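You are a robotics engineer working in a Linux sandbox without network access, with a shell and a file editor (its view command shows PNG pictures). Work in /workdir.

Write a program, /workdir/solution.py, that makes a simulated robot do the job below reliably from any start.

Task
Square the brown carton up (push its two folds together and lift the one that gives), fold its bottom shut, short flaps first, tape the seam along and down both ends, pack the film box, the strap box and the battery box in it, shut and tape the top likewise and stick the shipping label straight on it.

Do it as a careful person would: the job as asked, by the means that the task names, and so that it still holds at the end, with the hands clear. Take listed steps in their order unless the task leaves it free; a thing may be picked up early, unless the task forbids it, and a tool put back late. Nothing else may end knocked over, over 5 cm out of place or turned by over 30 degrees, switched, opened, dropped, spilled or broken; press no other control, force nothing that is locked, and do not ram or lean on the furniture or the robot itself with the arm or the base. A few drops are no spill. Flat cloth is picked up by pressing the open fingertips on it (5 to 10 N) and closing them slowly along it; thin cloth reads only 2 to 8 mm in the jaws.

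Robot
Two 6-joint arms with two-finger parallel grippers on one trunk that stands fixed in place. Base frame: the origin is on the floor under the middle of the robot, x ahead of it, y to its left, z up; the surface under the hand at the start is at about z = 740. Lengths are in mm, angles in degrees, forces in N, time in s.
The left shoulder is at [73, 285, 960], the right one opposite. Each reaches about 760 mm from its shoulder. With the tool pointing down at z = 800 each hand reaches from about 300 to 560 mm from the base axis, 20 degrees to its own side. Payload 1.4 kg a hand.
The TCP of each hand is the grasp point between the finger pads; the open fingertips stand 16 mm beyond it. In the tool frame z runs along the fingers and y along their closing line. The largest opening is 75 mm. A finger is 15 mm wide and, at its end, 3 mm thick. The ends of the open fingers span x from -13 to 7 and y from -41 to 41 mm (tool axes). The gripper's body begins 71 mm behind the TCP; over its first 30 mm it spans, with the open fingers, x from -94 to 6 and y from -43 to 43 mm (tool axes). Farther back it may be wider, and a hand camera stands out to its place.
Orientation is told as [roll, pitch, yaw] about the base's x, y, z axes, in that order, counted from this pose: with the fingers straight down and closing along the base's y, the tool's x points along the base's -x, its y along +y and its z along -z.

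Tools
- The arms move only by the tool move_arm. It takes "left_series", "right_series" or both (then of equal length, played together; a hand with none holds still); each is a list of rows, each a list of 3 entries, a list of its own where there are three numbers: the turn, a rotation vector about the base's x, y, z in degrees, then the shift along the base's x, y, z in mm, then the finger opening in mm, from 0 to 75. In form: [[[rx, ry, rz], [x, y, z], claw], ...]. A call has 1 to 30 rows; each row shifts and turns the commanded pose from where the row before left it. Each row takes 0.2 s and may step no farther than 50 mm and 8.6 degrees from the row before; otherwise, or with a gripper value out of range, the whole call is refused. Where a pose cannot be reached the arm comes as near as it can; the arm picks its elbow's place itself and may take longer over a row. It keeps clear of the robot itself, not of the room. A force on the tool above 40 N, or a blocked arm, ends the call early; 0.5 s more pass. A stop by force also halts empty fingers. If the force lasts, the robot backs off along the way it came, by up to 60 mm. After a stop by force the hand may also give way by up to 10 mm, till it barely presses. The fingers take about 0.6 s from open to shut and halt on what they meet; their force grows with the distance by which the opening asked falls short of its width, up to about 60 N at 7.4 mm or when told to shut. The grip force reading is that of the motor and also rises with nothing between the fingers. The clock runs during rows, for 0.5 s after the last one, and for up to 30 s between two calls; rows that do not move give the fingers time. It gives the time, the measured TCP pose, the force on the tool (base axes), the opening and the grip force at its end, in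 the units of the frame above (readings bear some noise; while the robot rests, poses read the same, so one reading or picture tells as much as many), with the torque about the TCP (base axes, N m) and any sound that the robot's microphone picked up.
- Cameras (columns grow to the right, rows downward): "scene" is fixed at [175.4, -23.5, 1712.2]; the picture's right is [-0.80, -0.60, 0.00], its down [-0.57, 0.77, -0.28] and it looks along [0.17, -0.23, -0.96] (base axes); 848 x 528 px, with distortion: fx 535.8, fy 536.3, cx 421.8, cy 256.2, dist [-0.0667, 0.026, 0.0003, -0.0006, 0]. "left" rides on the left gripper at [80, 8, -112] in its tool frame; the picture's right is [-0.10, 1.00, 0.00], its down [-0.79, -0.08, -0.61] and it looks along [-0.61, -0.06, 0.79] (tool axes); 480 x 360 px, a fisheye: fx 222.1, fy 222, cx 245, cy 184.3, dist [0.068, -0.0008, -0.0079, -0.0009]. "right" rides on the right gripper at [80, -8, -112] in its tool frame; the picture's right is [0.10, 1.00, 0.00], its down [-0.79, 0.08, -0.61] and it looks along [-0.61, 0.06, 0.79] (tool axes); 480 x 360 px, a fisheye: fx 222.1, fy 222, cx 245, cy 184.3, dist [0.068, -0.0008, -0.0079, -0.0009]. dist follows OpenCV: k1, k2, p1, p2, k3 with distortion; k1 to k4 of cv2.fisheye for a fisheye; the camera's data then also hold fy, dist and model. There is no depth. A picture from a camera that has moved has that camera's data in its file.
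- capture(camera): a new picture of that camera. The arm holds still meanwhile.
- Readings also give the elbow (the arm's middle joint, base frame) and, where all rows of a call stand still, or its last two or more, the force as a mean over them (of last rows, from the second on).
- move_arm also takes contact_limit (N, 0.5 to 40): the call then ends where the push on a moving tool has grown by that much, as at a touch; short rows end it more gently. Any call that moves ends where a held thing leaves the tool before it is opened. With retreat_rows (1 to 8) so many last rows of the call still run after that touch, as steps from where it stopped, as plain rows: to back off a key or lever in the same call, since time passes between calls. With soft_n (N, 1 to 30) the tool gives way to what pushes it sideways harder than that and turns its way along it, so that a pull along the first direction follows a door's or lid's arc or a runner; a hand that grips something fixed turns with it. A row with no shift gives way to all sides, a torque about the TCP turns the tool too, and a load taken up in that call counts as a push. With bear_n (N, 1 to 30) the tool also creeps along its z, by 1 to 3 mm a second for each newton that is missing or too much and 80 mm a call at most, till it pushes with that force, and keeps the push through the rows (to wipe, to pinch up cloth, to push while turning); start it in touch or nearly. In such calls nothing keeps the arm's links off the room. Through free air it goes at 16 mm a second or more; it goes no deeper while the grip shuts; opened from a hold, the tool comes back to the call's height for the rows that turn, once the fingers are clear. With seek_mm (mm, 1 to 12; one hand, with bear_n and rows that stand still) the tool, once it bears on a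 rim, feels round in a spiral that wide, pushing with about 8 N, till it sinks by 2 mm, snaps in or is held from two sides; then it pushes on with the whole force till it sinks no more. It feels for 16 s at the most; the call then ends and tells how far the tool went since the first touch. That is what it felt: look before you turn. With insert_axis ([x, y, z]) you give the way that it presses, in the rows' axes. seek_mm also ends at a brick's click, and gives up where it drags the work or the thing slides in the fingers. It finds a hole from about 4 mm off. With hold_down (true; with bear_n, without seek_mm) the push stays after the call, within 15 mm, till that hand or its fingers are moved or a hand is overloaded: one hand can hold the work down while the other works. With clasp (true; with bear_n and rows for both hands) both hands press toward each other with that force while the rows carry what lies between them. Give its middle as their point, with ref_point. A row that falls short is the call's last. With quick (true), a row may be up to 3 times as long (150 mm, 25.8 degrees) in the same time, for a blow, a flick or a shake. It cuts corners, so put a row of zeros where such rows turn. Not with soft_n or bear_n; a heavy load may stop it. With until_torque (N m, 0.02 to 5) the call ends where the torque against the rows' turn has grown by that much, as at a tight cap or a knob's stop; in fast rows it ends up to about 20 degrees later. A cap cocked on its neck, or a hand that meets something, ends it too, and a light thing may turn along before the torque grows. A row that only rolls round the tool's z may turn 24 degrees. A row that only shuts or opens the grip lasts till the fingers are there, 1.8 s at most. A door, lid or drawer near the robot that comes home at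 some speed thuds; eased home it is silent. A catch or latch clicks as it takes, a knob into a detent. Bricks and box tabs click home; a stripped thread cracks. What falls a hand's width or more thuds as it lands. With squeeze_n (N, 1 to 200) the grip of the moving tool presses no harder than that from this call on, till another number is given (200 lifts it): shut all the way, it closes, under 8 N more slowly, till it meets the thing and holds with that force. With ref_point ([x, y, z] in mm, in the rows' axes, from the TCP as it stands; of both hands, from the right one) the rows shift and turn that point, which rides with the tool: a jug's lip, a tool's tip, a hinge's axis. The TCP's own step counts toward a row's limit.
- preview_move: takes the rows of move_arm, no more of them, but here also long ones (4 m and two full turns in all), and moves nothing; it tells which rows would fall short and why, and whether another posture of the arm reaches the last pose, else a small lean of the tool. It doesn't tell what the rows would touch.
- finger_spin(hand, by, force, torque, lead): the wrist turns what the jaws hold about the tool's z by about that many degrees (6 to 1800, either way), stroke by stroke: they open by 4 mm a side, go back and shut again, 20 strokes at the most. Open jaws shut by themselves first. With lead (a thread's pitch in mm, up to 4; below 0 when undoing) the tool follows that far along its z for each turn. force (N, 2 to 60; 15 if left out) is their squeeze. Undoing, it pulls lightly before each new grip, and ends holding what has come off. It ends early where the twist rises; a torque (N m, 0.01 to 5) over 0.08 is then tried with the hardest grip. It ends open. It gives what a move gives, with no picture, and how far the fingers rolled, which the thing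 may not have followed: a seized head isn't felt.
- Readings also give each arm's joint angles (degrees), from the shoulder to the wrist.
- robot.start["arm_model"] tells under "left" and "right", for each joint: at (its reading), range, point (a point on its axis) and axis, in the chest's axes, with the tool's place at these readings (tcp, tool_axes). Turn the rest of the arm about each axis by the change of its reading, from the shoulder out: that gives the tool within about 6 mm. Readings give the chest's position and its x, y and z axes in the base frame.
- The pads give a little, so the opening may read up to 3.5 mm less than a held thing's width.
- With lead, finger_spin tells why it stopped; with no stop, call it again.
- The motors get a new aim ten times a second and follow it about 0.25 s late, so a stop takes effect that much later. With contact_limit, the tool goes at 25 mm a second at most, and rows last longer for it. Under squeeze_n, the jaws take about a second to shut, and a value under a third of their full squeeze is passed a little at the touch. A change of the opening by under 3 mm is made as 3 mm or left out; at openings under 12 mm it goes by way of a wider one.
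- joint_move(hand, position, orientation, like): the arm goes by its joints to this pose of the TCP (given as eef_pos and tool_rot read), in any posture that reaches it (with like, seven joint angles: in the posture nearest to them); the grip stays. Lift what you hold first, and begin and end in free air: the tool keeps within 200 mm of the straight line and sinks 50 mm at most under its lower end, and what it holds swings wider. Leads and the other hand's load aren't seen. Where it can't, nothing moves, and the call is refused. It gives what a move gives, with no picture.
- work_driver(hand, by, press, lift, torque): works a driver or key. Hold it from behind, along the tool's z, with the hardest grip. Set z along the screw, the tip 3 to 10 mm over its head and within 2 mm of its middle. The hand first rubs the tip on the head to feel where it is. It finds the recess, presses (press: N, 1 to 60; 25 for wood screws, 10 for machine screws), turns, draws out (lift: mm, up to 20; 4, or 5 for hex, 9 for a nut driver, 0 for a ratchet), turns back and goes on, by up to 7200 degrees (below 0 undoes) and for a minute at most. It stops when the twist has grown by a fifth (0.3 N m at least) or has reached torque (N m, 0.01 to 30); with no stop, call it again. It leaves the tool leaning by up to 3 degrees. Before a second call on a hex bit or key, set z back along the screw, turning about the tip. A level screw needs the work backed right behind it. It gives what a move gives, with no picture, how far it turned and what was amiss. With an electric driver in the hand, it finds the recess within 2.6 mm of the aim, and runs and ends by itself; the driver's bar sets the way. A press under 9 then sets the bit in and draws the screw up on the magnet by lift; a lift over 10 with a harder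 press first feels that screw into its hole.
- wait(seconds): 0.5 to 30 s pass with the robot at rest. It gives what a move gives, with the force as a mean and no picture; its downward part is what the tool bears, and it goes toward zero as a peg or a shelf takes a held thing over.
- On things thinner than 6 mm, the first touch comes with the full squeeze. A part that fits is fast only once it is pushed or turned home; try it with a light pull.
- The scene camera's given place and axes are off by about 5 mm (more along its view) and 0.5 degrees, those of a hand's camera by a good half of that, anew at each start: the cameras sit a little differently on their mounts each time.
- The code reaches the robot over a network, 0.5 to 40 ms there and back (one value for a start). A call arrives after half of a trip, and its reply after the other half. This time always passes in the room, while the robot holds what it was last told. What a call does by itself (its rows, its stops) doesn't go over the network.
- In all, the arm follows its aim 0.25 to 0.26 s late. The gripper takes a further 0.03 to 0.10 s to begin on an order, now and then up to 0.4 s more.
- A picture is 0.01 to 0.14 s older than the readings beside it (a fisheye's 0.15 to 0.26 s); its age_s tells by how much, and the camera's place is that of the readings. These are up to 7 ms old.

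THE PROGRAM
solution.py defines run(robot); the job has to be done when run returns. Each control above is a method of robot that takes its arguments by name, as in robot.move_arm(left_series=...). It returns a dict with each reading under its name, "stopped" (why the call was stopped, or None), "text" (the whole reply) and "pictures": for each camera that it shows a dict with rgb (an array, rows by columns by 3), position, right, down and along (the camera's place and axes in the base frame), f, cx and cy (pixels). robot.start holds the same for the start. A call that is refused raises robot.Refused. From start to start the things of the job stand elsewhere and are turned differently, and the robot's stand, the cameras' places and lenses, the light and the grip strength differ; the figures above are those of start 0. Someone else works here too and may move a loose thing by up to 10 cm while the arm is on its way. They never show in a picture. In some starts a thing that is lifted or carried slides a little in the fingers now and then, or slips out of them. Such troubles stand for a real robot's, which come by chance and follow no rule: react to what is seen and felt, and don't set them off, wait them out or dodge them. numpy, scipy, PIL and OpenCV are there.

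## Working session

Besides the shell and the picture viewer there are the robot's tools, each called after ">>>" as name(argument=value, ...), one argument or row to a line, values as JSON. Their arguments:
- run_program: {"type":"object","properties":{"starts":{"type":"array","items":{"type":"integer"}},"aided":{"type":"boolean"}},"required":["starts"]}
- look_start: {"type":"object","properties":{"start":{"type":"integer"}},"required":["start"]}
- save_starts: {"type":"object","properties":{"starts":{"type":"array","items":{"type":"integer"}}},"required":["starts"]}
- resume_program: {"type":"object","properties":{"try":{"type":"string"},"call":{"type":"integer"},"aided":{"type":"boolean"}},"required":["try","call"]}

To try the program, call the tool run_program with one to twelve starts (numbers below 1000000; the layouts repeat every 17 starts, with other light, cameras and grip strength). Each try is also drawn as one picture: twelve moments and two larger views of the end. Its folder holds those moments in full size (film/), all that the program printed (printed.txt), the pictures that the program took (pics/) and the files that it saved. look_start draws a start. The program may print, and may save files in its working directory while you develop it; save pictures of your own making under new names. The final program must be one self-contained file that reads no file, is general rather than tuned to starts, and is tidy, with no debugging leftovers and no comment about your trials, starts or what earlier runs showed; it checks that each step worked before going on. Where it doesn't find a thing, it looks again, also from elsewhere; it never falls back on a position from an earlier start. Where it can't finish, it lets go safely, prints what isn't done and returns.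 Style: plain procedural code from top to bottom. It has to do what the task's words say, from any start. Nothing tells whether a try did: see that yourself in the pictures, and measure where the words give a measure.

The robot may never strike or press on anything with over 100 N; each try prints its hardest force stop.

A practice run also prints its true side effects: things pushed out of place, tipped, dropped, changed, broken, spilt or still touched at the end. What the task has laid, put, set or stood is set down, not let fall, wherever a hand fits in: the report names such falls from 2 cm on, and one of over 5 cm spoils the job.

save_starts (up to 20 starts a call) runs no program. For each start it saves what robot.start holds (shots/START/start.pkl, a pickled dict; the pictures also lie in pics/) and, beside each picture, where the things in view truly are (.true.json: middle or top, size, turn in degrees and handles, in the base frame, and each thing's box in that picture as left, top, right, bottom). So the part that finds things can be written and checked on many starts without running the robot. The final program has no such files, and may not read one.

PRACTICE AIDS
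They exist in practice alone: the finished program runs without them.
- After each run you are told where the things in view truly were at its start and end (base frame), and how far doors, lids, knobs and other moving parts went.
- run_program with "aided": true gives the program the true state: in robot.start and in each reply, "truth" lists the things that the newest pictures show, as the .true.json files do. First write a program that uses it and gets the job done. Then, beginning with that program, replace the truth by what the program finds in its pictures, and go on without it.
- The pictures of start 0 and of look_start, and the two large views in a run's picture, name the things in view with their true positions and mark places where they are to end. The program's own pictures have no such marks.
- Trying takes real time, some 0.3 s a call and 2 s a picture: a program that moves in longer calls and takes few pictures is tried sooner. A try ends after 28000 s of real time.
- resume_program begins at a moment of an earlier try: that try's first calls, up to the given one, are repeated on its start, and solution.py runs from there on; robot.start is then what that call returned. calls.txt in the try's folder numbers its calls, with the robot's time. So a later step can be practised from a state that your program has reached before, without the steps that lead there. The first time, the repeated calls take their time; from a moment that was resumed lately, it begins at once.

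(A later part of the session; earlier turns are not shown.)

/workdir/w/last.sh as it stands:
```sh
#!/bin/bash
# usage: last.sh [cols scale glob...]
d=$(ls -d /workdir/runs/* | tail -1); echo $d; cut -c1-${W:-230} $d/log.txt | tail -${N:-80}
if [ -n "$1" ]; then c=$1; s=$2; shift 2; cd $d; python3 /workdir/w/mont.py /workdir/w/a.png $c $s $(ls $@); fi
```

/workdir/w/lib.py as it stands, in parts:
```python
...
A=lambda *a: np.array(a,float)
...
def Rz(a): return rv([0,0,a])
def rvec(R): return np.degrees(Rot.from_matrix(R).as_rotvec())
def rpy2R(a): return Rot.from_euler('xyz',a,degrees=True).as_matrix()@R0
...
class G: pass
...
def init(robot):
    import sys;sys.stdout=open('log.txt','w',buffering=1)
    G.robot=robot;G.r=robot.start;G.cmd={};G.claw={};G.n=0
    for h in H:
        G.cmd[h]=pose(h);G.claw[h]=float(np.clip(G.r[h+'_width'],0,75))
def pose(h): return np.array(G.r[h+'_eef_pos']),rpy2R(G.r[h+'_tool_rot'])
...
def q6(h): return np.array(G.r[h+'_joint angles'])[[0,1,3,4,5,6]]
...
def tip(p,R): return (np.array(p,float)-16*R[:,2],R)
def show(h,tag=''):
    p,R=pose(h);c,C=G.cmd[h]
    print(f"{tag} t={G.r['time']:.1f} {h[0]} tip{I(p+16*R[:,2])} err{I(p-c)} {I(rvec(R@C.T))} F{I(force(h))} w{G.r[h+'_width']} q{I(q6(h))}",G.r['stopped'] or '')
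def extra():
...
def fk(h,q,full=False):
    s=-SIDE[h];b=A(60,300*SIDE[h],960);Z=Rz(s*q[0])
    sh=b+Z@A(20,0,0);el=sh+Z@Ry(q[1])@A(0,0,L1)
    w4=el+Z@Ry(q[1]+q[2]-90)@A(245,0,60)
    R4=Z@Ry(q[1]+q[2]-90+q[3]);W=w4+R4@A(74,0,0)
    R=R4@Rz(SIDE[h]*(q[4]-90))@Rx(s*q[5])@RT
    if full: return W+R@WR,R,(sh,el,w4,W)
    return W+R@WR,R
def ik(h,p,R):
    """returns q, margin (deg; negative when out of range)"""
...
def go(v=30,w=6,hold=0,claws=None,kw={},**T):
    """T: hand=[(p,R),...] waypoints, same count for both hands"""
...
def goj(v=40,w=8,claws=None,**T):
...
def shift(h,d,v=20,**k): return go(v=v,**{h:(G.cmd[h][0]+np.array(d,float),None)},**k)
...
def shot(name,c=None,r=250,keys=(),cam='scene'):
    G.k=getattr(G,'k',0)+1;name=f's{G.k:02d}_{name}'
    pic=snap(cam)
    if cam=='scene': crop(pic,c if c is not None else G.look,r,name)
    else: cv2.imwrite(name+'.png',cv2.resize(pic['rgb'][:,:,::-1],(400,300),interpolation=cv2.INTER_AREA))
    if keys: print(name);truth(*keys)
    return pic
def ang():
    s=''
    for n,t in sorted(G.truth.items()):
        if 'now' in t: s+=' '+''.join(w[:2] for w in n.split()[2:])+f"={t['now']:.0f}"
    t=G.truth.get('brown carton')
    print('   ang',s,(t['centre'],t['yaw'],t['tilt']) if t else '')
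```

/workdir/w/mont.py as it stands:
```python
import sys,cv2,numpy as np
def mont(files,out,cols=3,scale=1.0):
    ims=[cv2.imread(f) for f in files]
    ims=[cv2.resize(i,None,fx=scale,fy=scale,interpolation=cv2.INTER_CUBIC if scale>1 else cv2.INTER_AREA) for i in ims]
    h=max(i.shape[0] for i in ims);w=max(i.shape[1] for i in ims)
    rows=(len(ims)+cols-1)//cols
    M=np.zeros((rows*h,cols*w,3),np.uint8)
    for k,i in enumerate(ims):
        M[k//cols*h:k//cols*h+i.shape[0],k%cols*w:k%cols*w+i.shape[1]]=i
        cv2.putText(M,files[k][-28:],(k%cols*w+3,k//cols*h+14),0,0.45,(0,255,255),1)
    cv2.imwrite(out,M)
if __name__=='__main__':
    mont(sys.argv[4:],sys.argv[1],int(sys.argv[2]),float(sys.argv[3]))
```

View /workdir/w/a.png

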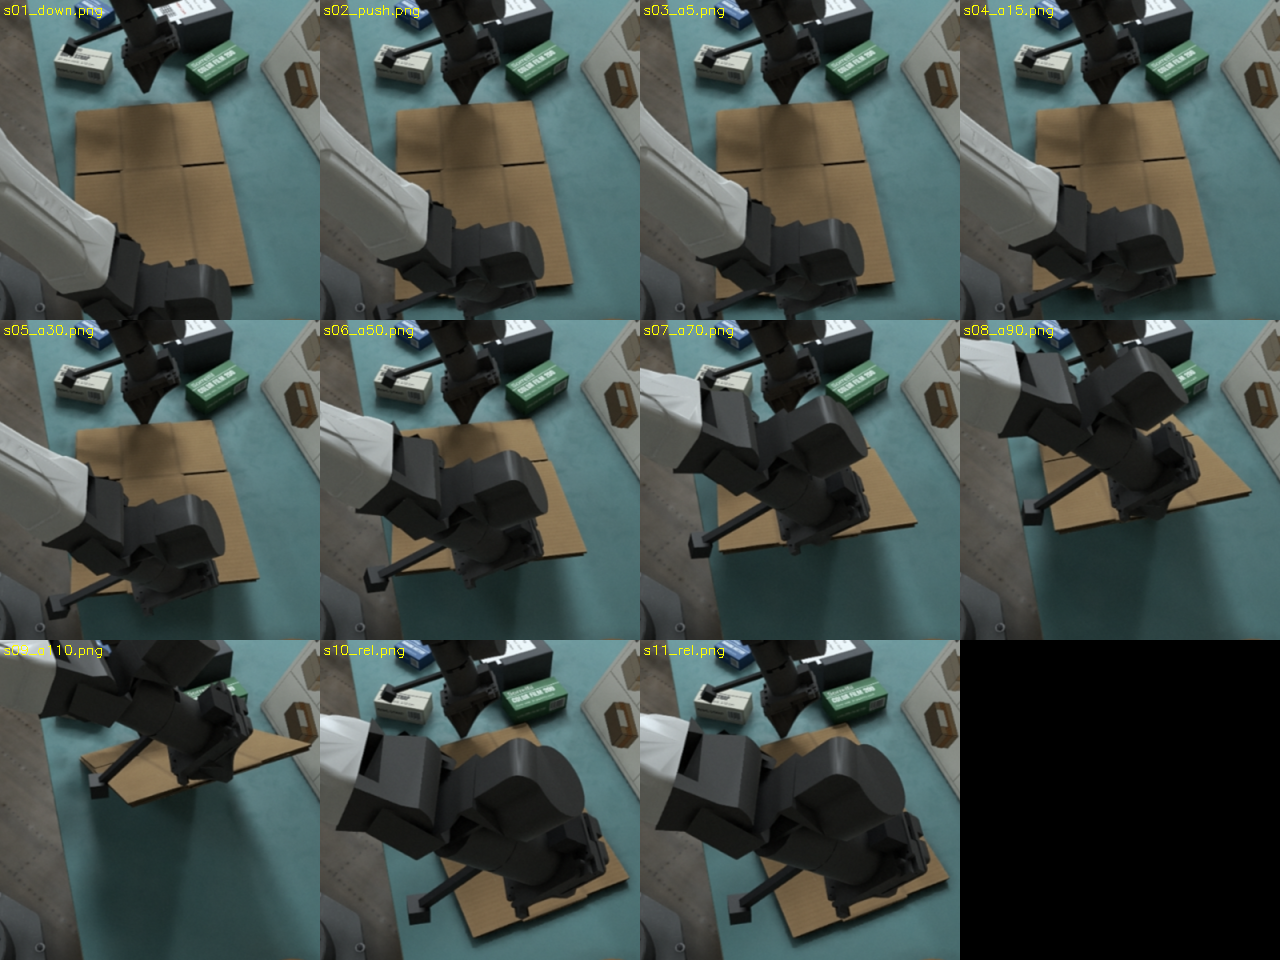

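```bash
cd /workdir; cat >> w/lib.py <<'E'
def jac(h,q):
    p,R=fk(h,q);J=np.zeros((6,6))
    for i in range(6):
        d=np.zeros(6);d[i]=0.01;p2,R2=fk(h,q+d)
        J[:3,i]=(p2-p)/np.radians(0.01)/1000;J[3:,i]=rvec(R2@R.T)/0.01
    return J
E
cat > w/t2.py <<'E'
import sys; sys.path.insert(0,'/workdir/w')
from lib import *
f=open('w/stiff.pkl','rb');X=[];Y=[]
while True:
    try: h,c,q,F,T=pickle.load(f)
    except EOFError: break
    qc,m=ik(h,*c)
    if m<1: continue
    X.append(np.radians(q-qc));Y.append(jac(h,q).T@np.r_[F,T])
X=np.array(X);Y=np.array(Y);np.set_printoptions(precision=2)
for i in range(6):
    k=X[:,i]@Y[:,i]/(X[:,i]@X[:,i]);print(i,len(X),round(k,1),np.std(Y[:,i]-k*X[:,i]).round(2),np.abs(Y[:,i]).max().round(2), np.percentile(np.abs(np.degrees(X[:,i])),[25,50,75]))
E
python3 w/t2.py
```

```text
0 13 56.0 1.82 8.34 [0.29 2.27 3.01]
1 13 18.4 1.39 3.2 [0.73 1.29 1.52]
2 13 14.1 1.7 3.42 [0.55 0.83 1.35]
3 13 -2.5 1.18 2.87 [1.17 2.08 3.08]
4 13 9.9 0.66 3.01 [1.22 4.56 6.7 ]
5 13 10.5 0.08 0.98 [0.6  1.68 2.31]
```

```bash
cd /workdir; cat > solution.py <<'E'
import sys; sys.path.insert(0,'/workdir/w')
from lib import *
def run(robot):
    init(robot)
    t={t['name']:t for t in robot.start['truth']}['brown carton inside']
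    Z=Rz(t['yaw']+90);c=A(*t['top'][:2],740)+Z@A(45,0,0);G.look=c+A(0,-60,60)
    W=lambda x,y,z: c+Z@A(x,y,z)
    RL=Z@rpy2R([-40,-10,0]);RR=Z@rpy2R([45,-10,0])
    goj(left=tip(W(0,125,60),RL),right=tip(W(0,-275,60),RR),claws=dict(left=0,right=0))
    go(v=15,left=tip(W(0,125,-8),RL),right=tip(W(0,-275,-8),RR),hold=2)
    show('left');show('right');shot('down');ang()
    for d in (30,45,60,75,90):
        go(v=5,left=tip(W(0,110-d,-8),RL),right=tip(W(0,-260+d,-6),RR),hold=2)
        show('left');show('right');shot('push');ang()
    for a in (5,10,20):
        r=np.radians(a);d=60
        go(v=4,right=tip(W(0,-110-d*np.cos(r),3+150*np.sin(r)),RR),hold=2)
        show('left');show('right');shot(f'a{a}');ang()
E
```

```text
(no output)
```

>>> run_program(
  starts=[15],
  aided=true,
)

```text
start 15: the program ran to its end; ended at 20 s after 19 calls; force stops 0; side effects: order is still touched; order left is still touched; order right is still touched; picture: runs/007_start15/film.png
truly, at the start (base frame, mm): film box middle [684.0, 59.0, 759.0], turned 25.0 degrees; brown carton inside top [466.0, -91.0, 818.0], turned -99.0 degrees; strap box middle [438.0, 132.0, 760.0], turned -30.0 degrees; battery box middle [488.0, 291.0, 755.0], turned -56.0 degrees; shipping label middle [651.0, 192.0, 815.0], turned -80.0 degrees; brown carton front bottom flap middle [422.0, -84.0, 742.0], turned to 0.0 degrees (shut 90.0, open 0.0); brown carton left bottom flap middle [432.0, -50.0, 748.0], turned to 0.0 degrees (shut 90.0, open 0.0); brown carton back bottom flap middle [398.0, -232.0, 751.0], turned to 0.0 degrees (shut 90.0, open 0.0); brown carton right bottom flap middle [397.0, -268.0, 744.0], turned to -0.0 degrees (shut 90.0, open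 0.0); brown carton left wall middle [516.0, -64.0, 748.0], turned to 2.0 degrees (shut 90.0, open 0.0); brown carton back wall middle [486.0, -246.0, 751.0], turned to 178.0 degrees (shut 90.0, open 0.0); brown carton right wall middle [481.0, -281.0, 744.0], turned to 2.0 degrees (shut 90.0, open 0.0); brown carton left top flap middle [599.0, -77.0, 748.0], turned to 0.0 degrees (shut 90.0, open 0.0); brown carton front top flap middle [598.0, -113.0, 742.0], turned to 0.0 degrees (shut 90.0, open 0.0); label feeder middle [676.0, 196.0, 777.0], turned -80.0 degrees; brown carton back top flap middle [574.0, -261.0, 751.0], turned to 0.0 degrees (shut 90.0, open 0.0)
truly, at the end (base frame, mm): film box middle [684.0, 59.0, 759.0], turned 25.0 degrees; brown carton inside top [469.0, -99.0, 823.0], turned -96.0 degrees; strap box middle [438.0, 132.0, 760.0], turned -30.0 degrees; battery box middle [488.0, 291.0, 755.0], turned -56.0 degrees; shipping label middle [651.0, 192.0, 815.0], turned -80.0 degrees; brown carton right wall middle [492.0, -291.0, 758.0], turned to 2.0 degrees (shut 90.0, open 0.0); brown carton left wall middle [517.0, -72.0, 752.0], turned to 2.0 degrees (shut 90.0, open 0.0); brown carton left top flap middle [602.0, -81.0, 752.0], turned to 0.0 degrees (shut 90.0, open 0.0); brown carton back wall middle [496.0, -255.0, 763.0], turned to 178.0 degrees (shut 90.0, open 0.0); brown carton right bottom flap middle [408.0, -281.0, 758.0], turned to -0.0 degrees (shut 90.0, open 0.0); brown carton front top flap middle [601.0, -117.0, 747.0], turned to 0.0 degrees (shut 90.0, open 0.0); brown carton back top flap middle [585.0, -265.0, 763.0], turned to 0.0 degrees (shut 90.0, open 0.0); brown carton left bottom flap middle [433.0, -62.0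, 752.0], turned to 0.0 degrees (shut 90.0, open 0.0); brown carton back bottom flap middle [408.0, -246.0, 763.0], turned to 0.0 degrees (shut 90.0, open 0.0); red tape gun middle [564.0, -516.0, 769.0], turned 10.0 degrees; brown carton front bottom flap middle [425.0, -97.0, 747.0], turned to 0.0 degrees (shut 90.0, open 0.0)
truly, parts that move: brown carton front bottom flap turns from 90 (shut) to 0 (open) degrees: 0 at the start, 0 to 0 on the way, 0 at the end; brown carton left bottom flap turns from 90 (shut) to 0 (open) degrees: 0 at the start, 0 to 0 on the way, 0 at the end; brown carton back bottom flap turns from 90 (shut) to 0 (open) degrees: 0 at the start, 0 to 0 on the way, 0 at the end; brown carton right bottom flap turns from 90 (shut) to 0 (open) degrees: -0 at the start, -0 to -0 on the way, -0 at the end; brown carton left wall turns from 90 (shut) to 0 (open) degrees: 2 at the start, 2 to 2 on the way, 2 at the end; brown carton back wall turns from 90 (shut) to 0 (open) degrees: 178 at the start, 178 to 178 on the way, 178 at the end; brown carton right wall turns from 90 (shut) to 0 (open) degrees: 2 at the start, 2 to 2 on the way, 2 at the end; brown carton left top flap turns from 90 (shut) to 0 (open) degrees: 0 at the start, 0 to 0 on the way, 0 at the end
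```

```bash
cd /workdir; W=110 w/last.sh 5 0.7 's*.png'; python3 w/t2.py
```

```text
/workdir/runs/007_start15
 t=4.7 l tip[535 23 747] err[5 -2 16] [1 -1 0] F[-2 0 2] w0.0 q[18 72 49 41 53 11] 
 t=4.7 r tip[468 -375 745] err[0 -5 13] [-1 0 -1] F[-6 1 5] w0.0 q[-27 61 74 52 45 -24] 
   ang  babofl=0 batofl=0 bawa=178 frbofl=0 frtofl=0 lebofl=0 letofl=0 lewa=2 ritofl=-0 
 t=7.7 l tip[527 -7 742] err[4 12 10] [1 -1 0] F[-12 6 3] w0.0 q[21 74 48 39 54 15] 
 t=7.7 r tip[476 -362 745] err[1 -37 11] [-2 0 -3] F[2 -15 7] w0.0 q[-25 58 80 43 46 -18] 
   ang  babofl=0 batofl=0 bawa=178 frbofl=0 frtofl=0 lebofl=0 letofl=0 lewa=2 ribofl=-0 ritofl=-0 
 t=9.2 l tip[536 -8 742] err[15 25 10] [2 -2 2] F[-12 11 4] w0.0 q[22 74 45 39 56 17] 
 t=9.2 r tip[478 -360 744] err[0 -49 11] [-4 0 -4] F[-1 -18 8] w0.0 q[-24 56 82 41 48 -16] 
   ang  babofl=0 batofl=0 bawa=178 frbofl=0 frtofl=0 lebofl=0 letofl=0 lewa=2 ribofl=-0 ritofl=-0 
 t=10.7 l tip[547 -11 742] err[27 37 11] [3 -3 3] F[-10 14 6] w0.0 q[22 76 42 39 58 18] 
 t=10.7 r tip[479 -359 744] err[-1 -61 11] [-6 1 -5] F[-4 -21 10] w0.0 q[-23 55 84 39 50 -13] 
   ang  babofl=0 batofl=0 bawa=178 frbofl=0 frtofl=0 lebofl=0 letofl=0 lewa=2 ribofl=-0 ritofl=-0 
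 t=12.2 l tip[554 -12 742] err[36 50 11] [4 -4 5] F[-10 15 6] w0.0 q[22 77 40 40 60 19] 
 t=12.2 r tip[480 -357 743] err[-3 -74 11] [-8 1 -6] F[-5 -24 12] w0.0 q[-22 54 86 37 52 -11] 
   ang  babofl=0 batofl=0 bawa=178 frbofl=0 frtofl=0 lebofl=0 letofl=0 lewa=2 ribofl=-0 ritofl=-0 
 t=13.8 l tip[561 -15 743] err[46 62 11] [5 -5 6] F[-10 19 7] w0.0 q[23 79 35 42 62 20] 
 t=13.8 r tip[480 -356 743] err[-4 -87 11] [-11 2 -7] F[-7 -26 15] w0.0 q[-21 53 87 35 55 -9] 
   ang  babofl=0 batofl=0 bawa=178 frbofl=0 frtofl=0 lebofl=0 letofl=0 lewa=2 ribofl=-0 ritofl=-0 
 t=15.9 l tip[561 -14 743] err[46 62 12] [6 -5 6] F[-8 18 7] w0.0 q[23 79 35 42 62 20] 
 t=15.9 r tip[480 -356 743] err[-4 -87 -11] [-13 2 -6] F[-3 -25 7] w0.0 q[-20 52 88 34 57 -9] 
   ang  babofl=0 batofl=0 bawa=178 frbofl=0 frtofl=0 lebofl=0 letofl=0 lewa=2 ribofl=-0 ritofl=-0 
 t=17.6 l tip[562 -14 743] err[46 63 12] [6 -5 6] F[-8 20 8] w0.0 q[23 79 35 42 63 20] 
 t=17.6 r tip[481 -356 744] err[-4 -87 -23] [-14 2 -6] F[-1 -24 1] w0.0 q[-20 51 88 34 58 -9] 
   ang  babofl=0 batofl=0 bawa=178 frbofl=0 frtofl=0 lebofl=0 letofl=0 lewa=2 ribofl=-0 
 t=19.9 l tip[563 -12 743] err[48 65 12] [7 -5 6] F[-6 18 8] w0.0 q[23 79 35 42 63 20] 
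 t=19.9 r tip[492 -355 757] err[6 -89 -35] [-16 -1 -6] F[0 -21 -4] w0.0 q[-19 49 88 33 59 -9] 
   ang  babofl=0 batofl=0 bawa=178 frbofl=0 frtofl=0 lebofl=0 letofl=0 lewa=2 ribofl=-0 
0 30 70.8 1.55 11.39 [0.62 2.92 5.72]
1 30 41.5 2.16 6.25 [0.85 1.44 1.94]
2 30 58.5 1.73 3.7 [0.6  1.04 1.62]
3 30 0.5 1.55 2.97 [1.26 1.95 3.09]
4 30 11.7 0.62 3.39 [1.61 4.37 7.76]
5 30 10.9 0.09 0.98 [0.89 1.8  2.75]
```

View /workdir/w/a.png

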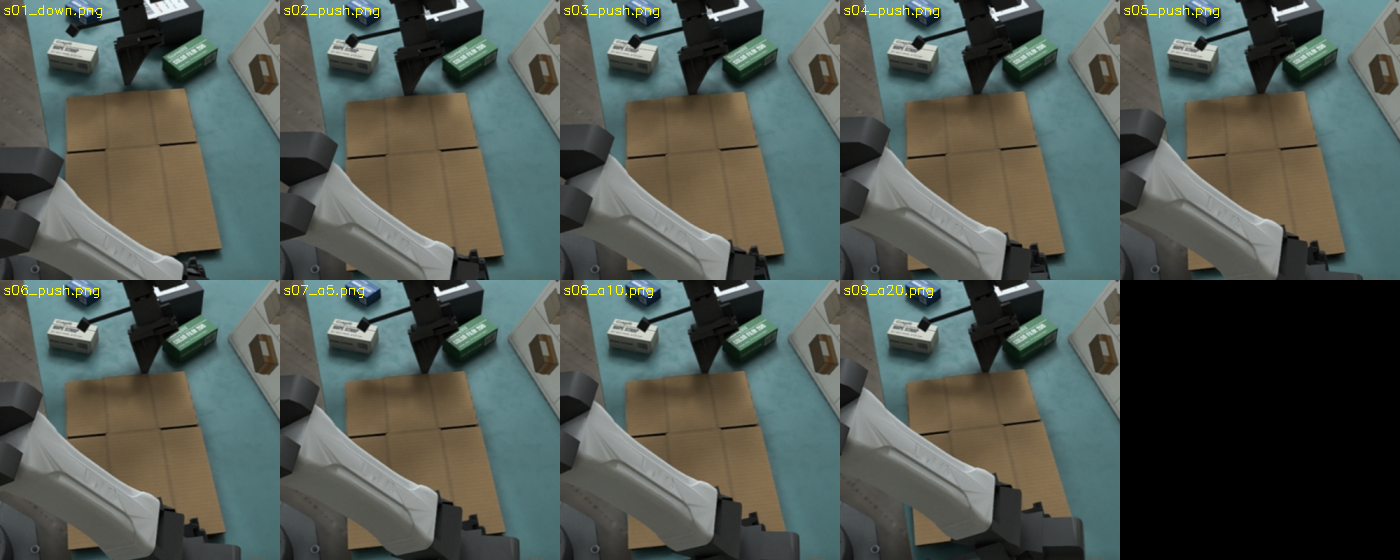

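```bash
cd /workdir; cat > solution.py <<'E'
import sys; sys.path.insert(0,'/workdir/w')
from lib import *
def run(robot):
    init(robot)
    t={t['name']:t for t in robot.start['truth']}['brown carton inside']
    Z=Rz(t['yaw']+90);c=A(*t['top'][:2],740)+Z@A(45,0,0);G.look=c+A(0,-60,60)
    W=lambda x,y,z: c+Z@A(x,y,z)
    RL=Z@rpy2R([-12,-15,0]);RR=Z@rpy2R([12,-15,0])
    goj(left=tip(W(0,125,60),RL),right=tip(W(0,-275,60),RR),claws=dict(left=0,right=0))
    go(v=15,left=tip(W(0,125,-8),RL),right=tip(W(0,-275,-8),RR),hold=2)
    show('left');show('right');shot('down');ang()
    def fix(h,R): return R@pose(h)[1].T@G.cmd[h][1]
    for d in (30,45,60,75,90,100,110,120):
        go(v=5,left=tip(W(-d*0.4,110-d,-10),fix('left',RL)),right=tip(W(0,-260+d*1.2,-4),fix('right',RR)),hold=2)
        show('left');show('right');shot('push');ang()
    for a in (5,10,20):
        shift('right',[0,0,12],v=4,hold=2)
        show('left');show('right');shot(f'a{a}');ang()
E
```

```text
(no output)
```

>>> run_program(
  starts=[15],
  aided=true,
)

```text
start 15: the program ran to its end; ended at 24 s after 25 calls; force stops 0; side effects: order is still touched; order left is still touched; order back is still touched; picture: runs/008_start15/film.png
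truly, at the start (base frame, mm): film box middle [684.0, 59.0, 759.0], turned 25.0 degrees; brown carton inside top [466.0, -91.0, 818.0], turned -99.0 degrees; strap box middle [438.0, 132.0, 760.0], turned -30.0 degrees; battery box middle [488.0, 291.0, 755.0], turned -56.0 degrees; shipping label middle [651.0, 192.0, 815.0], turned -80.0 degrees; brown carton front bottom flap middle [422.0, -84.0, 742.0], turned to 0.0 degrees (shut 90.0, open 0.0); brown carton left bottom flap middle [432.0, -50.0, 748.0], turned to 0.0 degrees (shut 90.0, open 0.0); brown carton back bottom flap middle [398.0, -232.0, 751.0], turned to 0.0 degrees (shut 90.0, open 0.0); brown carton right bottom flap middle [397.0, -268.0, 744.0], turned to -0.0 degrees (shut 90.0, open 0.0); brown carton left wall middle [516.0, -64.0, 748.0], turned to 2.0 degrees (shut 90.0, open 0.0); brown carton back wall middle [486.0, -246.0, 751.0], turned to 178.0 degrees (shut 90.0, open 0.0); brown carton right wall middle [481.0, -281.0, 744.0], turned to 2.0 degrees (shut 90.0, open 0.0); brown carton left top flap middle [599.0, -77.0, 748.0], turned to 0.0 degrees (shut 90.0, open 0.0); brown carton front top flap middle [598.0, -113.0, 742.0], turned to 0.0 degrees (shut 90.0, open 0.0); label feeder middle [676.0, 196.0, 777.0], turned -80.0 degrees; brown carton back top flap middle [574.0, -261.0, 751.0], turned to 0.0 degrees (shut 90.0, open 0.0)
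truly, at the end (base frame, mm): film box middle [684.0, 59.0, 759.0], turned 25.0 degrees; brown carton inside top [467.0, -91.0, 819.0], turned -98.0 degrees; strap box middle [438.0, 132.0, 760.0], turned -30.0 degrees; battery box middle [488.0, 291.0, 755.0], turned -56.0 degrees; shipping label middle [651.0, 192.0, 815.0], turned -80.0 degrees; brown carton right wall middle [485.0, -280.0, 744.0], turned to 2.0 degrees (shut 90.0, open 0.0); brown carton left wall middle [517.0, -62.0, 748.0], turned to 2.0 degrees (shut 90.0, open 0.0); brown carton left bottom flap middle [433.0, -50.0, 748.0], turned to 0.0 degrees (shut 90.0, open 0.0); brown carton back wall middle [490.0, -245.0, 751.0], turned to 178.0 degrees (shut 90.0, open 0.0); brown carton right top flap middle [569.0, -292.0, 744.0], turned to -0.0 degrees (shut 90.0, open 0.0); brown carton right bottom flap middle [401.0, -268.0, 744.0], turned to -0.0 degrees (shut 90.0, open 0.0); brown carton left top flap middle [601.0, -74.0, 748.0], turned to 0.0 degrees (shut 90.0, open 0.0); brown carton front bottom flap middle [424.0, -84.0, 742.0], turned to 0.0 degrees (shut 90.0, open 0.0); brown carton back top flap middle [578.0, -258.0, 751.0], turned to 0.0 degrees (shut 90.0, open 0.0); brown carton back bottom flap middle [402.0, -233.0, 751.0], turned to 0.0 degrees (shut 90.0, open 0.0); brown carton front top flap middle [599.0, -110.0, 742.0], turned to 0.0 degrees (shut 90.0, open 0.0)
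truly, parts that move: brown carton front bottom flap turns from 90 (shut) to 0 (open) degrees: 0 at the start, 0 to 0 on the way, 0 at the end; brown carton left bottom flap turns from 90 (shut) to 0 (open) degrees: 0 at the start, 0 to 0 on the way, 0 at the end; brown carton back bottom flap turns from 90 (shut) to 0 (open) degrees: 0 at the start, 0 to 0 on the way, 0 at the end; brown carton right bottom flap turns from 90 (shut) to 0 (open) degrees: -0 at the start, -0 to -0 on the way, -0 at the end; brown carton left wall turns from 90 (shut) to 0 (open) degrees: 2 at the start, 2 to 2 on the way, 2 at the end; brown carton back wall turns from 90 (shut) to 0 (open) degrees: 178 at the start, 178 to 178 on the way, 178 at the end; brown carton right wall turns from 90 (shut) to 0 (open) degrees: 2 at the start, 2 to 2 on the way, 2 at the end; brown carton left top flap turns from 90 (shut) to 0 (open) degrees: 0 at the start, 0 to 0 on the way, 0 at the end
```

```bash
cd /workdir; W=110 w/last.sh 6 0.6 's*.png'; python3 w/t2.py
```

```text
/workdir/runs/008_start15
 t=4.4 l tip[537 26 749] err[6 1 17] [0 -1 1] F[0 0 2] w0.0 q[26 66 52 42 84 18] 
 t=4.4 r tip[473 -374 743] err[5 -4 11] [-1 -1 -1] F[0 -1 3] w0.0 q[-15 42 100 23 77 -6] 
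   ang  babofl=0 batofl=0 bawa=178 frbofl=0 frtofl=0 lebofl=0 letofl=0 lewa=2 ribofl=-0 
 t=7.6 l tip[524 8 742] err[12 24 12] [2 -2 1] F[-10 10 3] w0.0 q[29 68 49 45 86 19] 
 t=7.6 r tip[475 -351 740] err[-1 -31 4] [-4 0 -2] F[-4 -6 4] w0.0 q[-11 42 100 23 81 -1] 
   ang  babofl=0 batofl=0 bawa=178 frbofl=0 frtofl=0 lebofl=0 letofl=0 lewa=2 ribofl=-0 ritofl=-0 riwa=2 
 t=9.3 l tip[524 7 742] err[20 37 12] [5 -2 2] F[4 7 6] w0.0 q[30 68 49 45 86 20] 
 t=9.3 r tip[475 -350 740] err[-3 -46 4] [-8 0 -3] F[-5 -10 3] w0.0 q[-10 42 100 22 81 -1] 
   ang  babofl=0 batofl=0 bawa=178 frbofl=0 frtofl=0 lebofl=0 letofl=0 lewa=2 ribofl=-0 ritofl=-0 riwa=2 
 t=11.0 l tip[523 6 742] err[28 49 13] [7 -3 3] F[12 5 9] w0.0 q[30 68 49 45 86 20] 
 t=11.0 r tip[479 -350 739] err[-2 -63 4] [-11 0 -4] F[-9 -13 6] w0.0 q[-10 42 100 22 81 -1] 
   ang  babofl=0 batofl=0 bawa=178 frbofl=0 frtofl=0 lebofl=0 letofl=0 lewa=2 ribofl=-0 ritofl=-0 riwa=2 
 t=12.7 l tip[523 5 742] err[35 61 12] [9 -4 4] F[12 8 10] w0.0 q[30 68 51 44 86 20] 
 t=12.7 r tip[480 -348 739] err[-4 -78 4] [-15 0 -5] F[-14 -14 8] w0.0 q[-10 43 99 22 81 -1] 
   ang  babofl=0 batofl=0 bawa=178 frbofl=0 frtofl=0 lebofl=0 letofl=0 lewa=2 ribofl=-0 ritofl=-0 riwa=2 
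 t=14.5 l tip[522 4 742] err[43 74 13] [11 -5 5] F[8 12 9] w0.0 q[30 68 51 44 86 20] 
 t=14.5 r tip[480 -347 739] err[-7 -94 5] [-18 1 -5] F[-15 -18 11] w0.0 q[-10 43 98 24 81 -1] 
   ang  babofl=0 batofl=0 bawa=178 frbofl=0 frtofl=0 lebofl=0 letofl=0 lewa=2 ribofl=-0 ritofl=-0 riwa=2 
 t=16.0 l tip[522 4 742] err[47 82 13] [13 -6 6] F[4 15 8] w0.0 q[30 68 51 43 86 20] 
 t=16.0 r tip[480 -347 739] err[-9 -105 5] [-21 2 -6] F[-14 -19 15] w0.0 q[-10 44 98 24 81 -1] 
   ang  babofl=0 batofl=0 bawa=178 frbofl=0 frtofl=0 lebofl=0 letofl=0 lewa=2 ribofl=-0 ritofl=-0 riwa=2 
 t=17.5 l tip[522 3 742] err[52 90 13] [14 -7 7] F[-1 19 10] w0.0 q[30 68 51 43 86 21] 
 t=17.5 r tip[480 -346 739] err[-10 -115 5] [-23 2 -7] F[-17 -20 17] w0.0 q[-10 44 98 24 81 -1] 
   ang  babofl=0 batofl=0 bawa=178 frbofl=0 frtofl=0 lebofl=0 letofl=0 lewa=2 ribofl=-0 ritofl=-0 riwa=2 
 t=19.1 l tip[522 2 742] err[58 98 13] [16 -7 8] F[-8 24 11] w0.0 q[30 68 51 43 86 21] 
 t=19.1 r tip[480 -345 739] err[-12 -126 6] [-26 3 -8] F[-18 -22 21] w0.0 q[-10 44 98 24 80 -1] 
   ang  babofl=0 batofl=0 bawa=178 frbofl=0 frtofl=0 lebofl=0 letofl=0 lewa=2 ribofl=-0 ritofl=-0 riwa=2 
 t=20.6 l tip[522 2 742] err[58 98 13] [16 -7 8] F[-6 23 11] w0.0 q[30 68 51 43 86 21] 
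 t=20.6 r tip[481 -345 739] err[-12 -126 -6] [-26 4 -8] F[-13 -24 16] w0.0 q[-10 44 98 24 80 -1] 
   ang  babofl=0 batofl=0 bawa=178 frbofl=0 frtofl=0 lebofl=0 letofl=0 lewa=2 ribofl=-0 ritofl=-0 riwa=2 
 t=22.1 l tip[522 2 742] err[58 98 13] [16 -7 8] F[-6 23 10] w0.0 q[30 68 51 44 86 21] 
 t=22.1 r tip[481 -345 740] err[-12 -125 -17] [-26 4 -8] F[-9 -24 9] w0.0 q[-10 44 98 24 80 -1] 
   ang  babofl=0 batofl=0 bawa=178 frbofl=0 frtofl=0 lebofl=0 letofl=0 lewa=2 ribofl=-0 ritofl=-0 riwa=2 
 t=23.6 l tip[522 2 742] err[58 98 13] [16 -7 8] F[-6 24 11] w0.0 q[30 68 51 44 86 21] 
 t=23.6 r tip[481 -345 741] err[-11 -125 -29] [-26 3 -8] F[-6 -24 3] w0.0 q[-10 44 98 24 80 -1] 
   ang  babofl=0 batofl=0 bawa=178 frbofl=0 frtofl=0 lebofl=0 letofl=0 lewa=2 ribofl=-0 ritofl=-0 riwa=2 
0 53 74.9 1.25 11.39 [1.51 4.03 6.29]
1 53 50.4 2.13 6.34 [1.19 1.56 2.48]
2 53 70.2 1.52 4.61 [0.47 0.96 1.35]
3 53 7.1 1.61 4.0 [1.23 2.29 4.53]
4 53 10.2 0.51 4.38 [ 1.79  5.93 12.98]
5 53 9.9 0.1 1.16 [1.3  2.43 4.1 ]
```

```bash
cd /workdir; tail -8 runs/008_start15/calls.txt; cat > solution.py <<'E'
import sys; sys.path.insert(0,'/workdir/w')
from lib import *
def run(robot):
    init(robot);G.look=A(500,-150,800)
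    print(list(robot.start.keys())[-6:])
    def step(l,r):
        G.r=robot.move_arm(left_series=[l,l,[[0,0,0],[0,0,0],0]],right_series=[r,r,[[0,0,0],[0,0,0],0]])
        show('left');show('right');shot('p');ang()
    for i in range(3): step([[0,0,0],[0,0,0],0],[[0,0,0],[0,0,5],0])
    for i in range(6): step([[-1.2,0.4,-0.5],[-3,-6,0],0],[[1.5,0,0.5],[1,6,0],0])
    for i in range(3): step([[0,0,0],[0,0,0],0],[[0,0,0],[0,0,5],0])
E
```

```text
18 19.1 s move_arm
19 19.1 s capture
20 20.6 s move_arm
21 20.6 s capture
22 22.1 s move_arm
23 22.1 s capture
24 23.6 s move_arm
25 23.6 s capture
```

>>> resume_program(
  try="008_start15",
  call=24,
  aided=true,
)

```text
start 15: the program ran to its end; ended at 38 s after 24 calls; force stops 0; side effects: order left is still touched; order right is still touched; picture: runs/009_start15/film.png
truly, at the start (base frame, mm): film box middle [684.0, 59.0, 759.0], turned 25.0 degrees; brown carton inside top [466.0, -91.0, 818.0], turned -99.0 degrees; strap box middle [438.0, 132.0, 760.0], turned -30.0 degrees; battery box middle [488.0, 291.0, 755.0], turned -56.0 degrees; shipping label middle [651.0, 192.0, 815.0], turned -80.0 degrees; brown carton front bottom flap middle [422.0, -84.0, 742.0], turned to 0.0 degrees (shut 90.0, open 0.0); brown carton left bottom flap middle [432.0, -50.0, 748.0], turned to 0.0 degrees (shut 90.0, open 0.0); brown carton back bottom flap middle [398.0, -232.0, 751.0], turned to 0.0 degrees (shut 90.0, open 0.0); brown carton right bottom flap middle [397.0, -268.0, 744.0], turned to -0.0 degrees (shut 90.0, open 0.0); brown carton left wall middle [516.0, -64.0, 748.0], turned to 2.0 degrees (shut 90.0, open 0.0); brown carton back wall middle [486.0, -246.0,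 751.0], turned to 178.0 degrees (shut 90.0, open 0.0); brown carton right wall middle [481.0, -281.0, 744.0], turned to 2.0 degrees (shut 90.0, open 0.0); brown carton left top flap middle [599.0, -77.0, 748.0], turned to 0.0 degrees (shut 90.0, open 0.0); brown carton front top flap middle [598.0, -113.0, 742.0], turned to 0.0 degrees (shut 90.0, open 0.0); label feeder middle [676.0, 196.0, 777.0], turned -80.0 degrees; brown carton back top flap middle [574.0, -261.0, 751.0], turned to 0.0 degrees (shut 90.0, open 0.0)
truly, at the end (base frame, mm): film box middle [684.0, 59.0, 759.0], turned 25.0 degrees; brown carton inside top [481.0, -92.0, 827.0], turned -91.0 degrees; strap box middle [438.0, 132.0, 760.0], turned -30.0 degrees; battery box middle [488.0, 291.0, 755.0], turned -56.0 degrees; shipping label middle [651.0, 192.0, 815.0], turned -80.0 degrees; brown carton left wall middle [526.0, -62.0, 758.0], turned to 5.5 degrees (shut 90.0, open 0.0); brown carton right wall middle [523.0, -282.0, 770.0], turned to 5.5 degrees (shut 90.0, open 0.0); brown carton left bottom flap middle [441.0, -61.0, 759.0], turned to 0.0 degrees (shut 90.0, open 0.0); brown carton back wall middle [524.0, -246.0, 779.0], turned to 174.5 degrees (shut 90.0, open 0.0); brown carton right bottom flap middle [438.0, -281.0, 771.0], turned to 0.1 degrees (shut 90.0, open 0.0); brown carton right top flap middle [608.0, -283.0, 770.0], turned to -0.0 degrees (shut 90.0, open 0.0); brown carton left top flap middle [611.0, -63.0, 758.0], turned to 0.0 degrees (shut 90.0, open 0.0); brown carton front bottom flap middle [437.0, -97.0, 750.0], turned to 0.2 degrees (shut 90.0, open 0.0); brown carton back bottom flap middle [435.0, -245.0, 779.0], turned to 0.0 degrees (shut 90.0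, open 0.0); brown carton back top flap middle [613.0, -247.0, 779.0], turned to 0.0 degrees (shut 90.0, open 0.0); brown carton front top flap middle [615.0, -99.0, 750.0], turned to 0.0 degrees (shut 90.0, open 0.0)
truly, parts that move: brown carton front bottom flap turns from 90 (shut) to 0 (open) degrees: 0 at the start, 0 to 0.2 on the way, 0.2 at the end; brown carton left bottom flap turns from 90 (shut) to 0 (open) degrees: 0 at the start, 0 to 0 on the way, 0 at the end; brown carton back bottom flap turns from 90 (shut) to 0 (open) degrees: 0 at the start, 0 to 0 on the way, 0 at the end; brown carton right bottom flap turns from 90 (shut) to 0 (open) degrees: -0 at the start, -0 to 0.1 on the way, 0.1 at the end; brown carton left wall turns from 90 (shut) to 0 (open) degrees: 2 at the start, 2 to 10.4 on the way, 5.5 at the end; brown carton back wall turns from 90 (shut) to 0 (open) degrees: 178 at the start, 169.6 to 178 on the way, 174.5 at the end; brown carton right wall turns from 90 (shut) to 0 (open) degrees: 2 at the start, 2 to 10.4 on the way, 5.5 at the end; brown carton left top flap turns from 90 (shut) to 0 (open) degrees: 0 at the start, 0 to 0 on the way, 0 at the end
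```

```bash
cd /workdir; W=140 w/last.sh 6 0.6 's*.png' | sed 's/[a-z]*fl=[-0-9]* //g'
```

```text
/workdir/runs/009_start15
["right joints allow a turn about the tool's z of", 'chest position', 'chest axes', 'truth', 'pictures', 'arm_model']
 t=24.7 l tip[521 3 742] err[0 0 0] [0 0 0] F[-6 23 11] w0.0 q[30 68 51 44 86 21] 
 t=24.7 r tip[493 -346 742] err[11 -1 1] [0 -3 0] F[-5 -23 -2] w0.0 q[-10 44 98 22 80 -1] 
   ang  bawa=178 lewa=2 riwa=2 
 t=25.9 l tip[521 3 742] err[0 0 0] [0 0 0] F[-6 22 11] w0.0 q[30 68 51 44 86 21] 
 t=25.9 r tip[498 -347 748] err[16 -2 8] [0 -4 0] F[-3 -22 -3] w0.0 q[-10 43 97 22 80 -1] 
   ang  bawa=175 lewa=5 riwa=5 
 t=27.0 l tip[521 3 742] err[0 0 0] [0 0 0] F[-6 23 10] w0.0 q[30 68 51 44 86 21] 
 t=27.0 r tip[503 -346 763] err[21 0 22] [0 -5 0] F[-3 -22 -3] w0.0 q[-10 41 97 23 80 0] 
   ang  bawa=170 lewa=10 riwa=10 
 t=28.6 l tip[524 9 742] err[3 6 0] [1 0 1] F[1 1 2] w0.0 q[29 68 50 44 87 21] stopped in row 3 (right hand): the arm was blocked (hand on s
 t=28.6 r tip[512 -353 768] err[30 -8 27] [-1 -6 0] F[0 -3 -1] w0.0 q[-10 41 95 23 80 0] stopped in row 3 (right hand): the arm was blocked 
   ang  bawa=174 lewa=6 riwa=6 
 t=29.8 l tip[525 9 743] err[3 6 1] [1 0 1] F[8 0 2] w0.0 q[29 68 51 44 87 21] 
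 t=29.8 r tip[513 -354 768] err[30 -8 27] [-1 -6 0] F[-3 -2 0] w0.0 q[-11 42 95 23 80 -1] 
   ang  bawa=174 lewa=6 riwa=6 
 t=30.9 l tip[524 8 743] err[3 5 1] [1 0 1] F[3 5 1] w0.0 q[29 68 50 44 86 21] 
 t=30.9 r tip[517 -353 771] err[35 -8 30] [-1 -7 0] F[-7 -3 2] w0.0 q[-10 42 94 23 80 -1] 
   ang  bawa=174 lewa=6 riwa=6 
 t=32.0 l tip[524 7 743] err[2 5 1] [0 0 1] F[7 3 4] w0.0 q[29 68 51 44 86 21] 
 t=32.0 r tip[519 -353 770] err[36 -7 29] [0 -7 0] F[-8 -6 2] w0.0 q[-11 42 94 23 80 -1] 
   ang  bawa=174 lewa=6 riwa=6 
 t=33.1 l tip[523 7 743] err[2 4 1] [0 0 1] F[12 3 5] w0.0 q[29 67 51 43 86 21] 
 t=33.1 r tip[523 -352 768] err[40 -7 27] [0 -7 0] F[-8 -6 2] w0.0 q[-11 43 93 23 79 0] 
   ang  bawa=174 lewa=6 riwa=6 
 t=34.3 l tip[523 5 743] err[2 3 1] [0 0 0] F[10 6 6] w0.0 q[30 67 51 43 86 21] 
 t=34.3 r tip[528 -351 768] err[45 -6 26] [1 -8 0] F[-8 -8 2] w0.0 q[-11 44 92 23 78 0] 
   ang  bawa=174 lewa=6 riwa=6 
 t=35.4 l tip[523 5 743] err[2 3 1] [0 0 0] F[11 5 6] w0.0 q[30 67 51 43 86 21] 
 t=35.4 r tip[529 -351 768] err[46 -6 27] [1 -8 0] F[-5 -9 0] w0.0 q[-11 44 92 23 78 0] 
   ang  bawa=174 lewa=6 riwa=6 
 t=36.6 l tip[523 5 743] err[2 3 1] [0 0 0] F[10 6 7] w0.0 q[29 67 51 43 86 21] 
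 t=36.6 r tip[530 -351 771] err[47 -6 30] [1 -8 0] F[-2 -9 -3] w0.0 q[-11 44 91 24 78 0] 
   ang  bawa=174 lewa=6 riwa=6 
 t=37.7 l tip[523 5 743] err[2 3 1] [0 0 0] F[11 6 6] w0.0 q[29 67 51 43 86 21] 
 t=37.7 r tip[529 -351 777] err[47 -6 36] [1 -7 0] F[0 -9 -4] w0.0 q[-11 43 90 25 78 0] 
   ang  bawa=174 lewa=6 riwa=6 
```

```bash
cd /workdir; cat > w/t2.py <<'E'
import sys; sys.path.insert(0,'/workdir/w')
from lib import *
f=open('w/stiff.pkl','rb');X=[];Y=[];Q=[];Hh=[]
while True:
    try: h,c,q,F,T=pickle.load(f)
    except EOFError: break
    qc,m=ik(h,*c)
    if m<1: continue
    X.append(np.radians(q-qc));Y.append(jac(h,q).T@np.r_[F,T]);Q.append(q);Hh.append(h=='left')
X=np.array(X);Y=np.array(Y);Hh=np.array(Hh);np.set_printoptions(precision=2)
for i in range(6):
  for m in (Hh,~Hh):
    M=np.c_[X[m,i],np.ones(m.sum())];k=np.linalg.lstsq(M,Y[m,i],rcond=None)[0];print(i,k,np.std(Y[m,i]-M@k).round(2))
print(np.c_[np.degrees(X[:,3]),Y[:,3],Hh][-24:].T)
E
python3 w/t2.py
```

```text
0 [81.07  0.79] 0.89
0 [78.77  0.3 ] 1.37
1 [20.12 -0.35] 2.54
1 [50.15 -0.8 ] 1.55
2 [118.7    0.57] 1.02
2 [50.01 -0.  ] 1.49
3 [-15.41   2.31] 1.66
3 [3.72 0.24] 1.23
4 [11.78 -0.37] 0.29
4 [9.13 0.32] 0.54
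5 [ 9.09 -0.01] 0.11
5 [ 9.33 -0.06] 0.08
[[-3.44  0.88  2.05  1.12  1.14  0.27  0.31  2.74  0.87  4.81  0.84  5.38  1.29  5.88  3.01  6.21  4.53  6.61  6.18  6.9   8.57  6.74  4.86  3.01]
 [-1.69  3.26 -0.15  0.08 -0.05  3.21  0.33 -0.22  0.71 -1.98  1.29 -1.8   2.34 -0.61  2.43  0.78  2.25  2.26  2.75  4.    2.85  1.67  0.91  0.27]
 [ 0.    1.    0.    1.    0.    1.    0.    1.    0.    1.    0.    1.    0.    1.    0.    1.    0.    1.    0.    1.    0.    0.    0.    0.  ]]
```

```bash
cd /workdir; cat >> w/t2.py <<'E'
np.set_printoptions(precision=1)
for m in (Hh,~Hh): print(np.c_[np.degrees(X[m]),Y[m]][-13:])
E
python3 w/t2.py | tail -26
```

```text
[[-3.7 -2.1  0.6  1.3  3.3 -2.1 -3.6 -0.2  2.1  2.6  0.1 -0.4]
 [-4.9 -2.7  1.   1.4  4.8 -2.8 -4.3 -0.   2.4  2.9  0.3 -0.4]
 [-5.8 -3.   1.   2.   6.3 -3.3 -6.3 -0.5  2.1  3.   0.7 -0.6]
 [-0.2 -1.1  1.3  0.9  0.9  0.7  0.   2.5  3.9  3.3  0.1 -0.1]
 [-0.2 -1.4 -1.   1.1  0.7  0.5  0.1 -1.  -0.4  0.1 -0.   0.1]
 [-2.  -2.6  2.1  0.3  2.7 -1.7 -1.5  1.3  3.4  3.2  0.3 -0.4]
 [-2.8 -1.7 -0.2  2.7  4.9 -2.6 -4.2 -3.3 -1.8 -0.2  1.1 -0.4]
 [-3.6 -1.2 -2.   4.8  7.  -3.3 -5.6 -6.  -4.6 -2.   1.5 -0.4]
 [-4.4 -1.6 -1.8  5.4  9.  -3.9 -6.9 -6.3 -4.6 -1.8  1.9 -0.5]
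 [-5.3 -2.1 -1.3  5.9 11.  -4.5 -7.7 -4.8 -2.8 -0.6  2.1 -0.7]
 [-5.8 -2.6 -0.8  6.2 13.  -4.6 -7.8 -3.4 -1.   0.8  2.3 -0.7]
 [-6.3 -3.1 -0.4  6.6 14.8 -4.7 -8.5 -2.8  0.6  2.3  2.5 -0.8]
 [-6.7 -3.7  0.4  6.9 16.6 -4.9 -8.8 -1.8  2.6  4.   2.7 -1. ]]
[[ -0.   -1.2  -1.    2.    1.5   1.2  -0.6  -0.8  -0.7  -0.2   0.1   0.1]
 [ -0.1  -1.3  -1.    1.1   0.7   0.3  -0.3  -1.1  -0.6  -0.    0.1   0. ]
 [ -2.4  -0.9  -0.1   0.3   4.   -1.8  -2.7  -1.4  -0.1   0.3   0.9  -0.3]
 [ -3.2  -1.4   0.1   0.9   7.6  -2.4  -4.2  -0.4   0.6   0.7   1.6  -0.4]
 [ -4.   -1.9   0.3   0.8  10.9  -3.3  -5.8  -1.3   1.    1.3   2.1  -0.6]
 [ -4.9  -2.9   0.9   1.3  14.2  -4.2  -6.4  -1.1   2.4   2.3   2.4  -0.6]
 [ -5.9  -3.5   0.7   3.   17.1  -5.2  -8.1  -2.2   2.    2.4   3.   -0.9]
 [ -6.4  -4.1   0.6   4.5  20.1  -5.6  -8.5  -3.7   1.    2.2   3.3  -0.9]
 [ -6.9  -4.8   0.5   6.2  22.9  -6.1  -9.2  -4.3   1.3   2.8   3.6  -1. ]
 [ -7.4  -5.3  -0.1   8.6  25.5  -6.6 -10.1  -5.7   0.7   2.8   4.   -1.1]
 [ -7.4  -3.7   0.    6.7  25.5  -6.4 -10.6  -4.8  -0.2   1.7   4.2  -1.2]
 [ -7.5  -2.    0.2   4.9  25.5  -6.3 -10.3  -2.9  -0.2   0.9   4.2  -1.1]
 [ -7.5  -0.4   0.5   3.   25.4  -6.3 -10.4  -1.1  -0.2   0.3   4.4  -1.1]]
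```

```bash
cd /workdir; cat >> w/lib.py <<'E'
KP=A(80,80,80,10,10,10)
def push(h,p,R,F,at=A(0,0,16)):
    """commanded pose under which the tool, standing at p,R, presses with F (N) at the tool point at"""
    q,m=ik(h,p,R);F=np.array(F,float)
    return fk(h,q+np.degrees(jac(h,q).T@np.r_[F,np.cross(R@at/1000,F)]/KP))
def felt(h,at=A(0,0,16)):
    """force that the tool exerts, from the joints' lag"""
    q=q6(h);tau=np.radians(ik(h,*G.cmd[h])[0]-q)*KP;J=jac(h,q);r=pose(h)[1]@at/1000
    Jp=J[:3]+np.cross(J[3:].T,r).T;w=1/A(1.2,1.4,1.4,.2,.2,.2)
    return np.linalg.lstsq(Jp.T*w[:,None],tau*w,rcond=None)[0]
E
sed -i 's/ F{I(force(h))} w/ F{I(force(h))} f{felt(h)} w/' w/lib.py
sed -i "s/        if 'now' in t: s+=/        if 'now' in t and (abs(t['now'])>1): s+=/" w/lib.py
cat > solution.py <<'E'
import sys; sys.path.insert(0,'/workdir/w')
from lib import *
def run(robot):
    init(robot)
    t={t['name']:t for t in robot.start['truth']}['brown carton inside']
    Z=Rz(t['yaw']+90);c=A(*t['top'][:2],740)+Z@A(45,0,0);G.look=c+A(0,-60,60)
    W=lambda x,y,z: c+Z@A(x,y,z)
    RL=Z@rpy2R([-12,-15,0]);RR=Z@rpy2R([12,-15,0])
    goj(left=tip(W(0,125,60),RL),right=tip(W(0,-275,60),RR),claws=dict(left=0,right=0))
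    go(v=15,left=tip(W(0,122,-8),RL),right=tip(W(0,-272,-8),RR),hold=2)
    show('left');show('right')
    def both(a,F,tl=-12,tr=12,v=6,dl=0):
        r=np.radians(a);RL=Z@rpy2R([tl,-15,0]);RR=Z@rpy2R([tr,-15,0])
        go(v=v,w=3,left=push('left',*tip(W(0,113-F*.35+dl,1),RL),Z@A(0,-F,-5)),right=push('right',*tip(W(0,-113-150*np.cos(r)+F*.35,150*np.sin(r)-4),RR),Z@A(0,F,0)),hold=1)
        show('left');show('right');shot(f'a{a}');ang()
    both(2,5);both(2,18,v=10);both(8,18);both(14,16);both(25,6);both(45,2,-25);both(70,1,-45,20,dl=5);both(90,1,-50,25,dl=10)
    shift('right',[0,-50,0],hold=3);shot('rel');ang()
    robot.wait(seconds=10);shot('rel');ang()
    both(90,1,-50,25,dl=10);both(105,1,-55,25,dl=10)
    shift('right',[0,-80,0],hold=3);shot('rel');ang()
E
```

```text
(no output)
```

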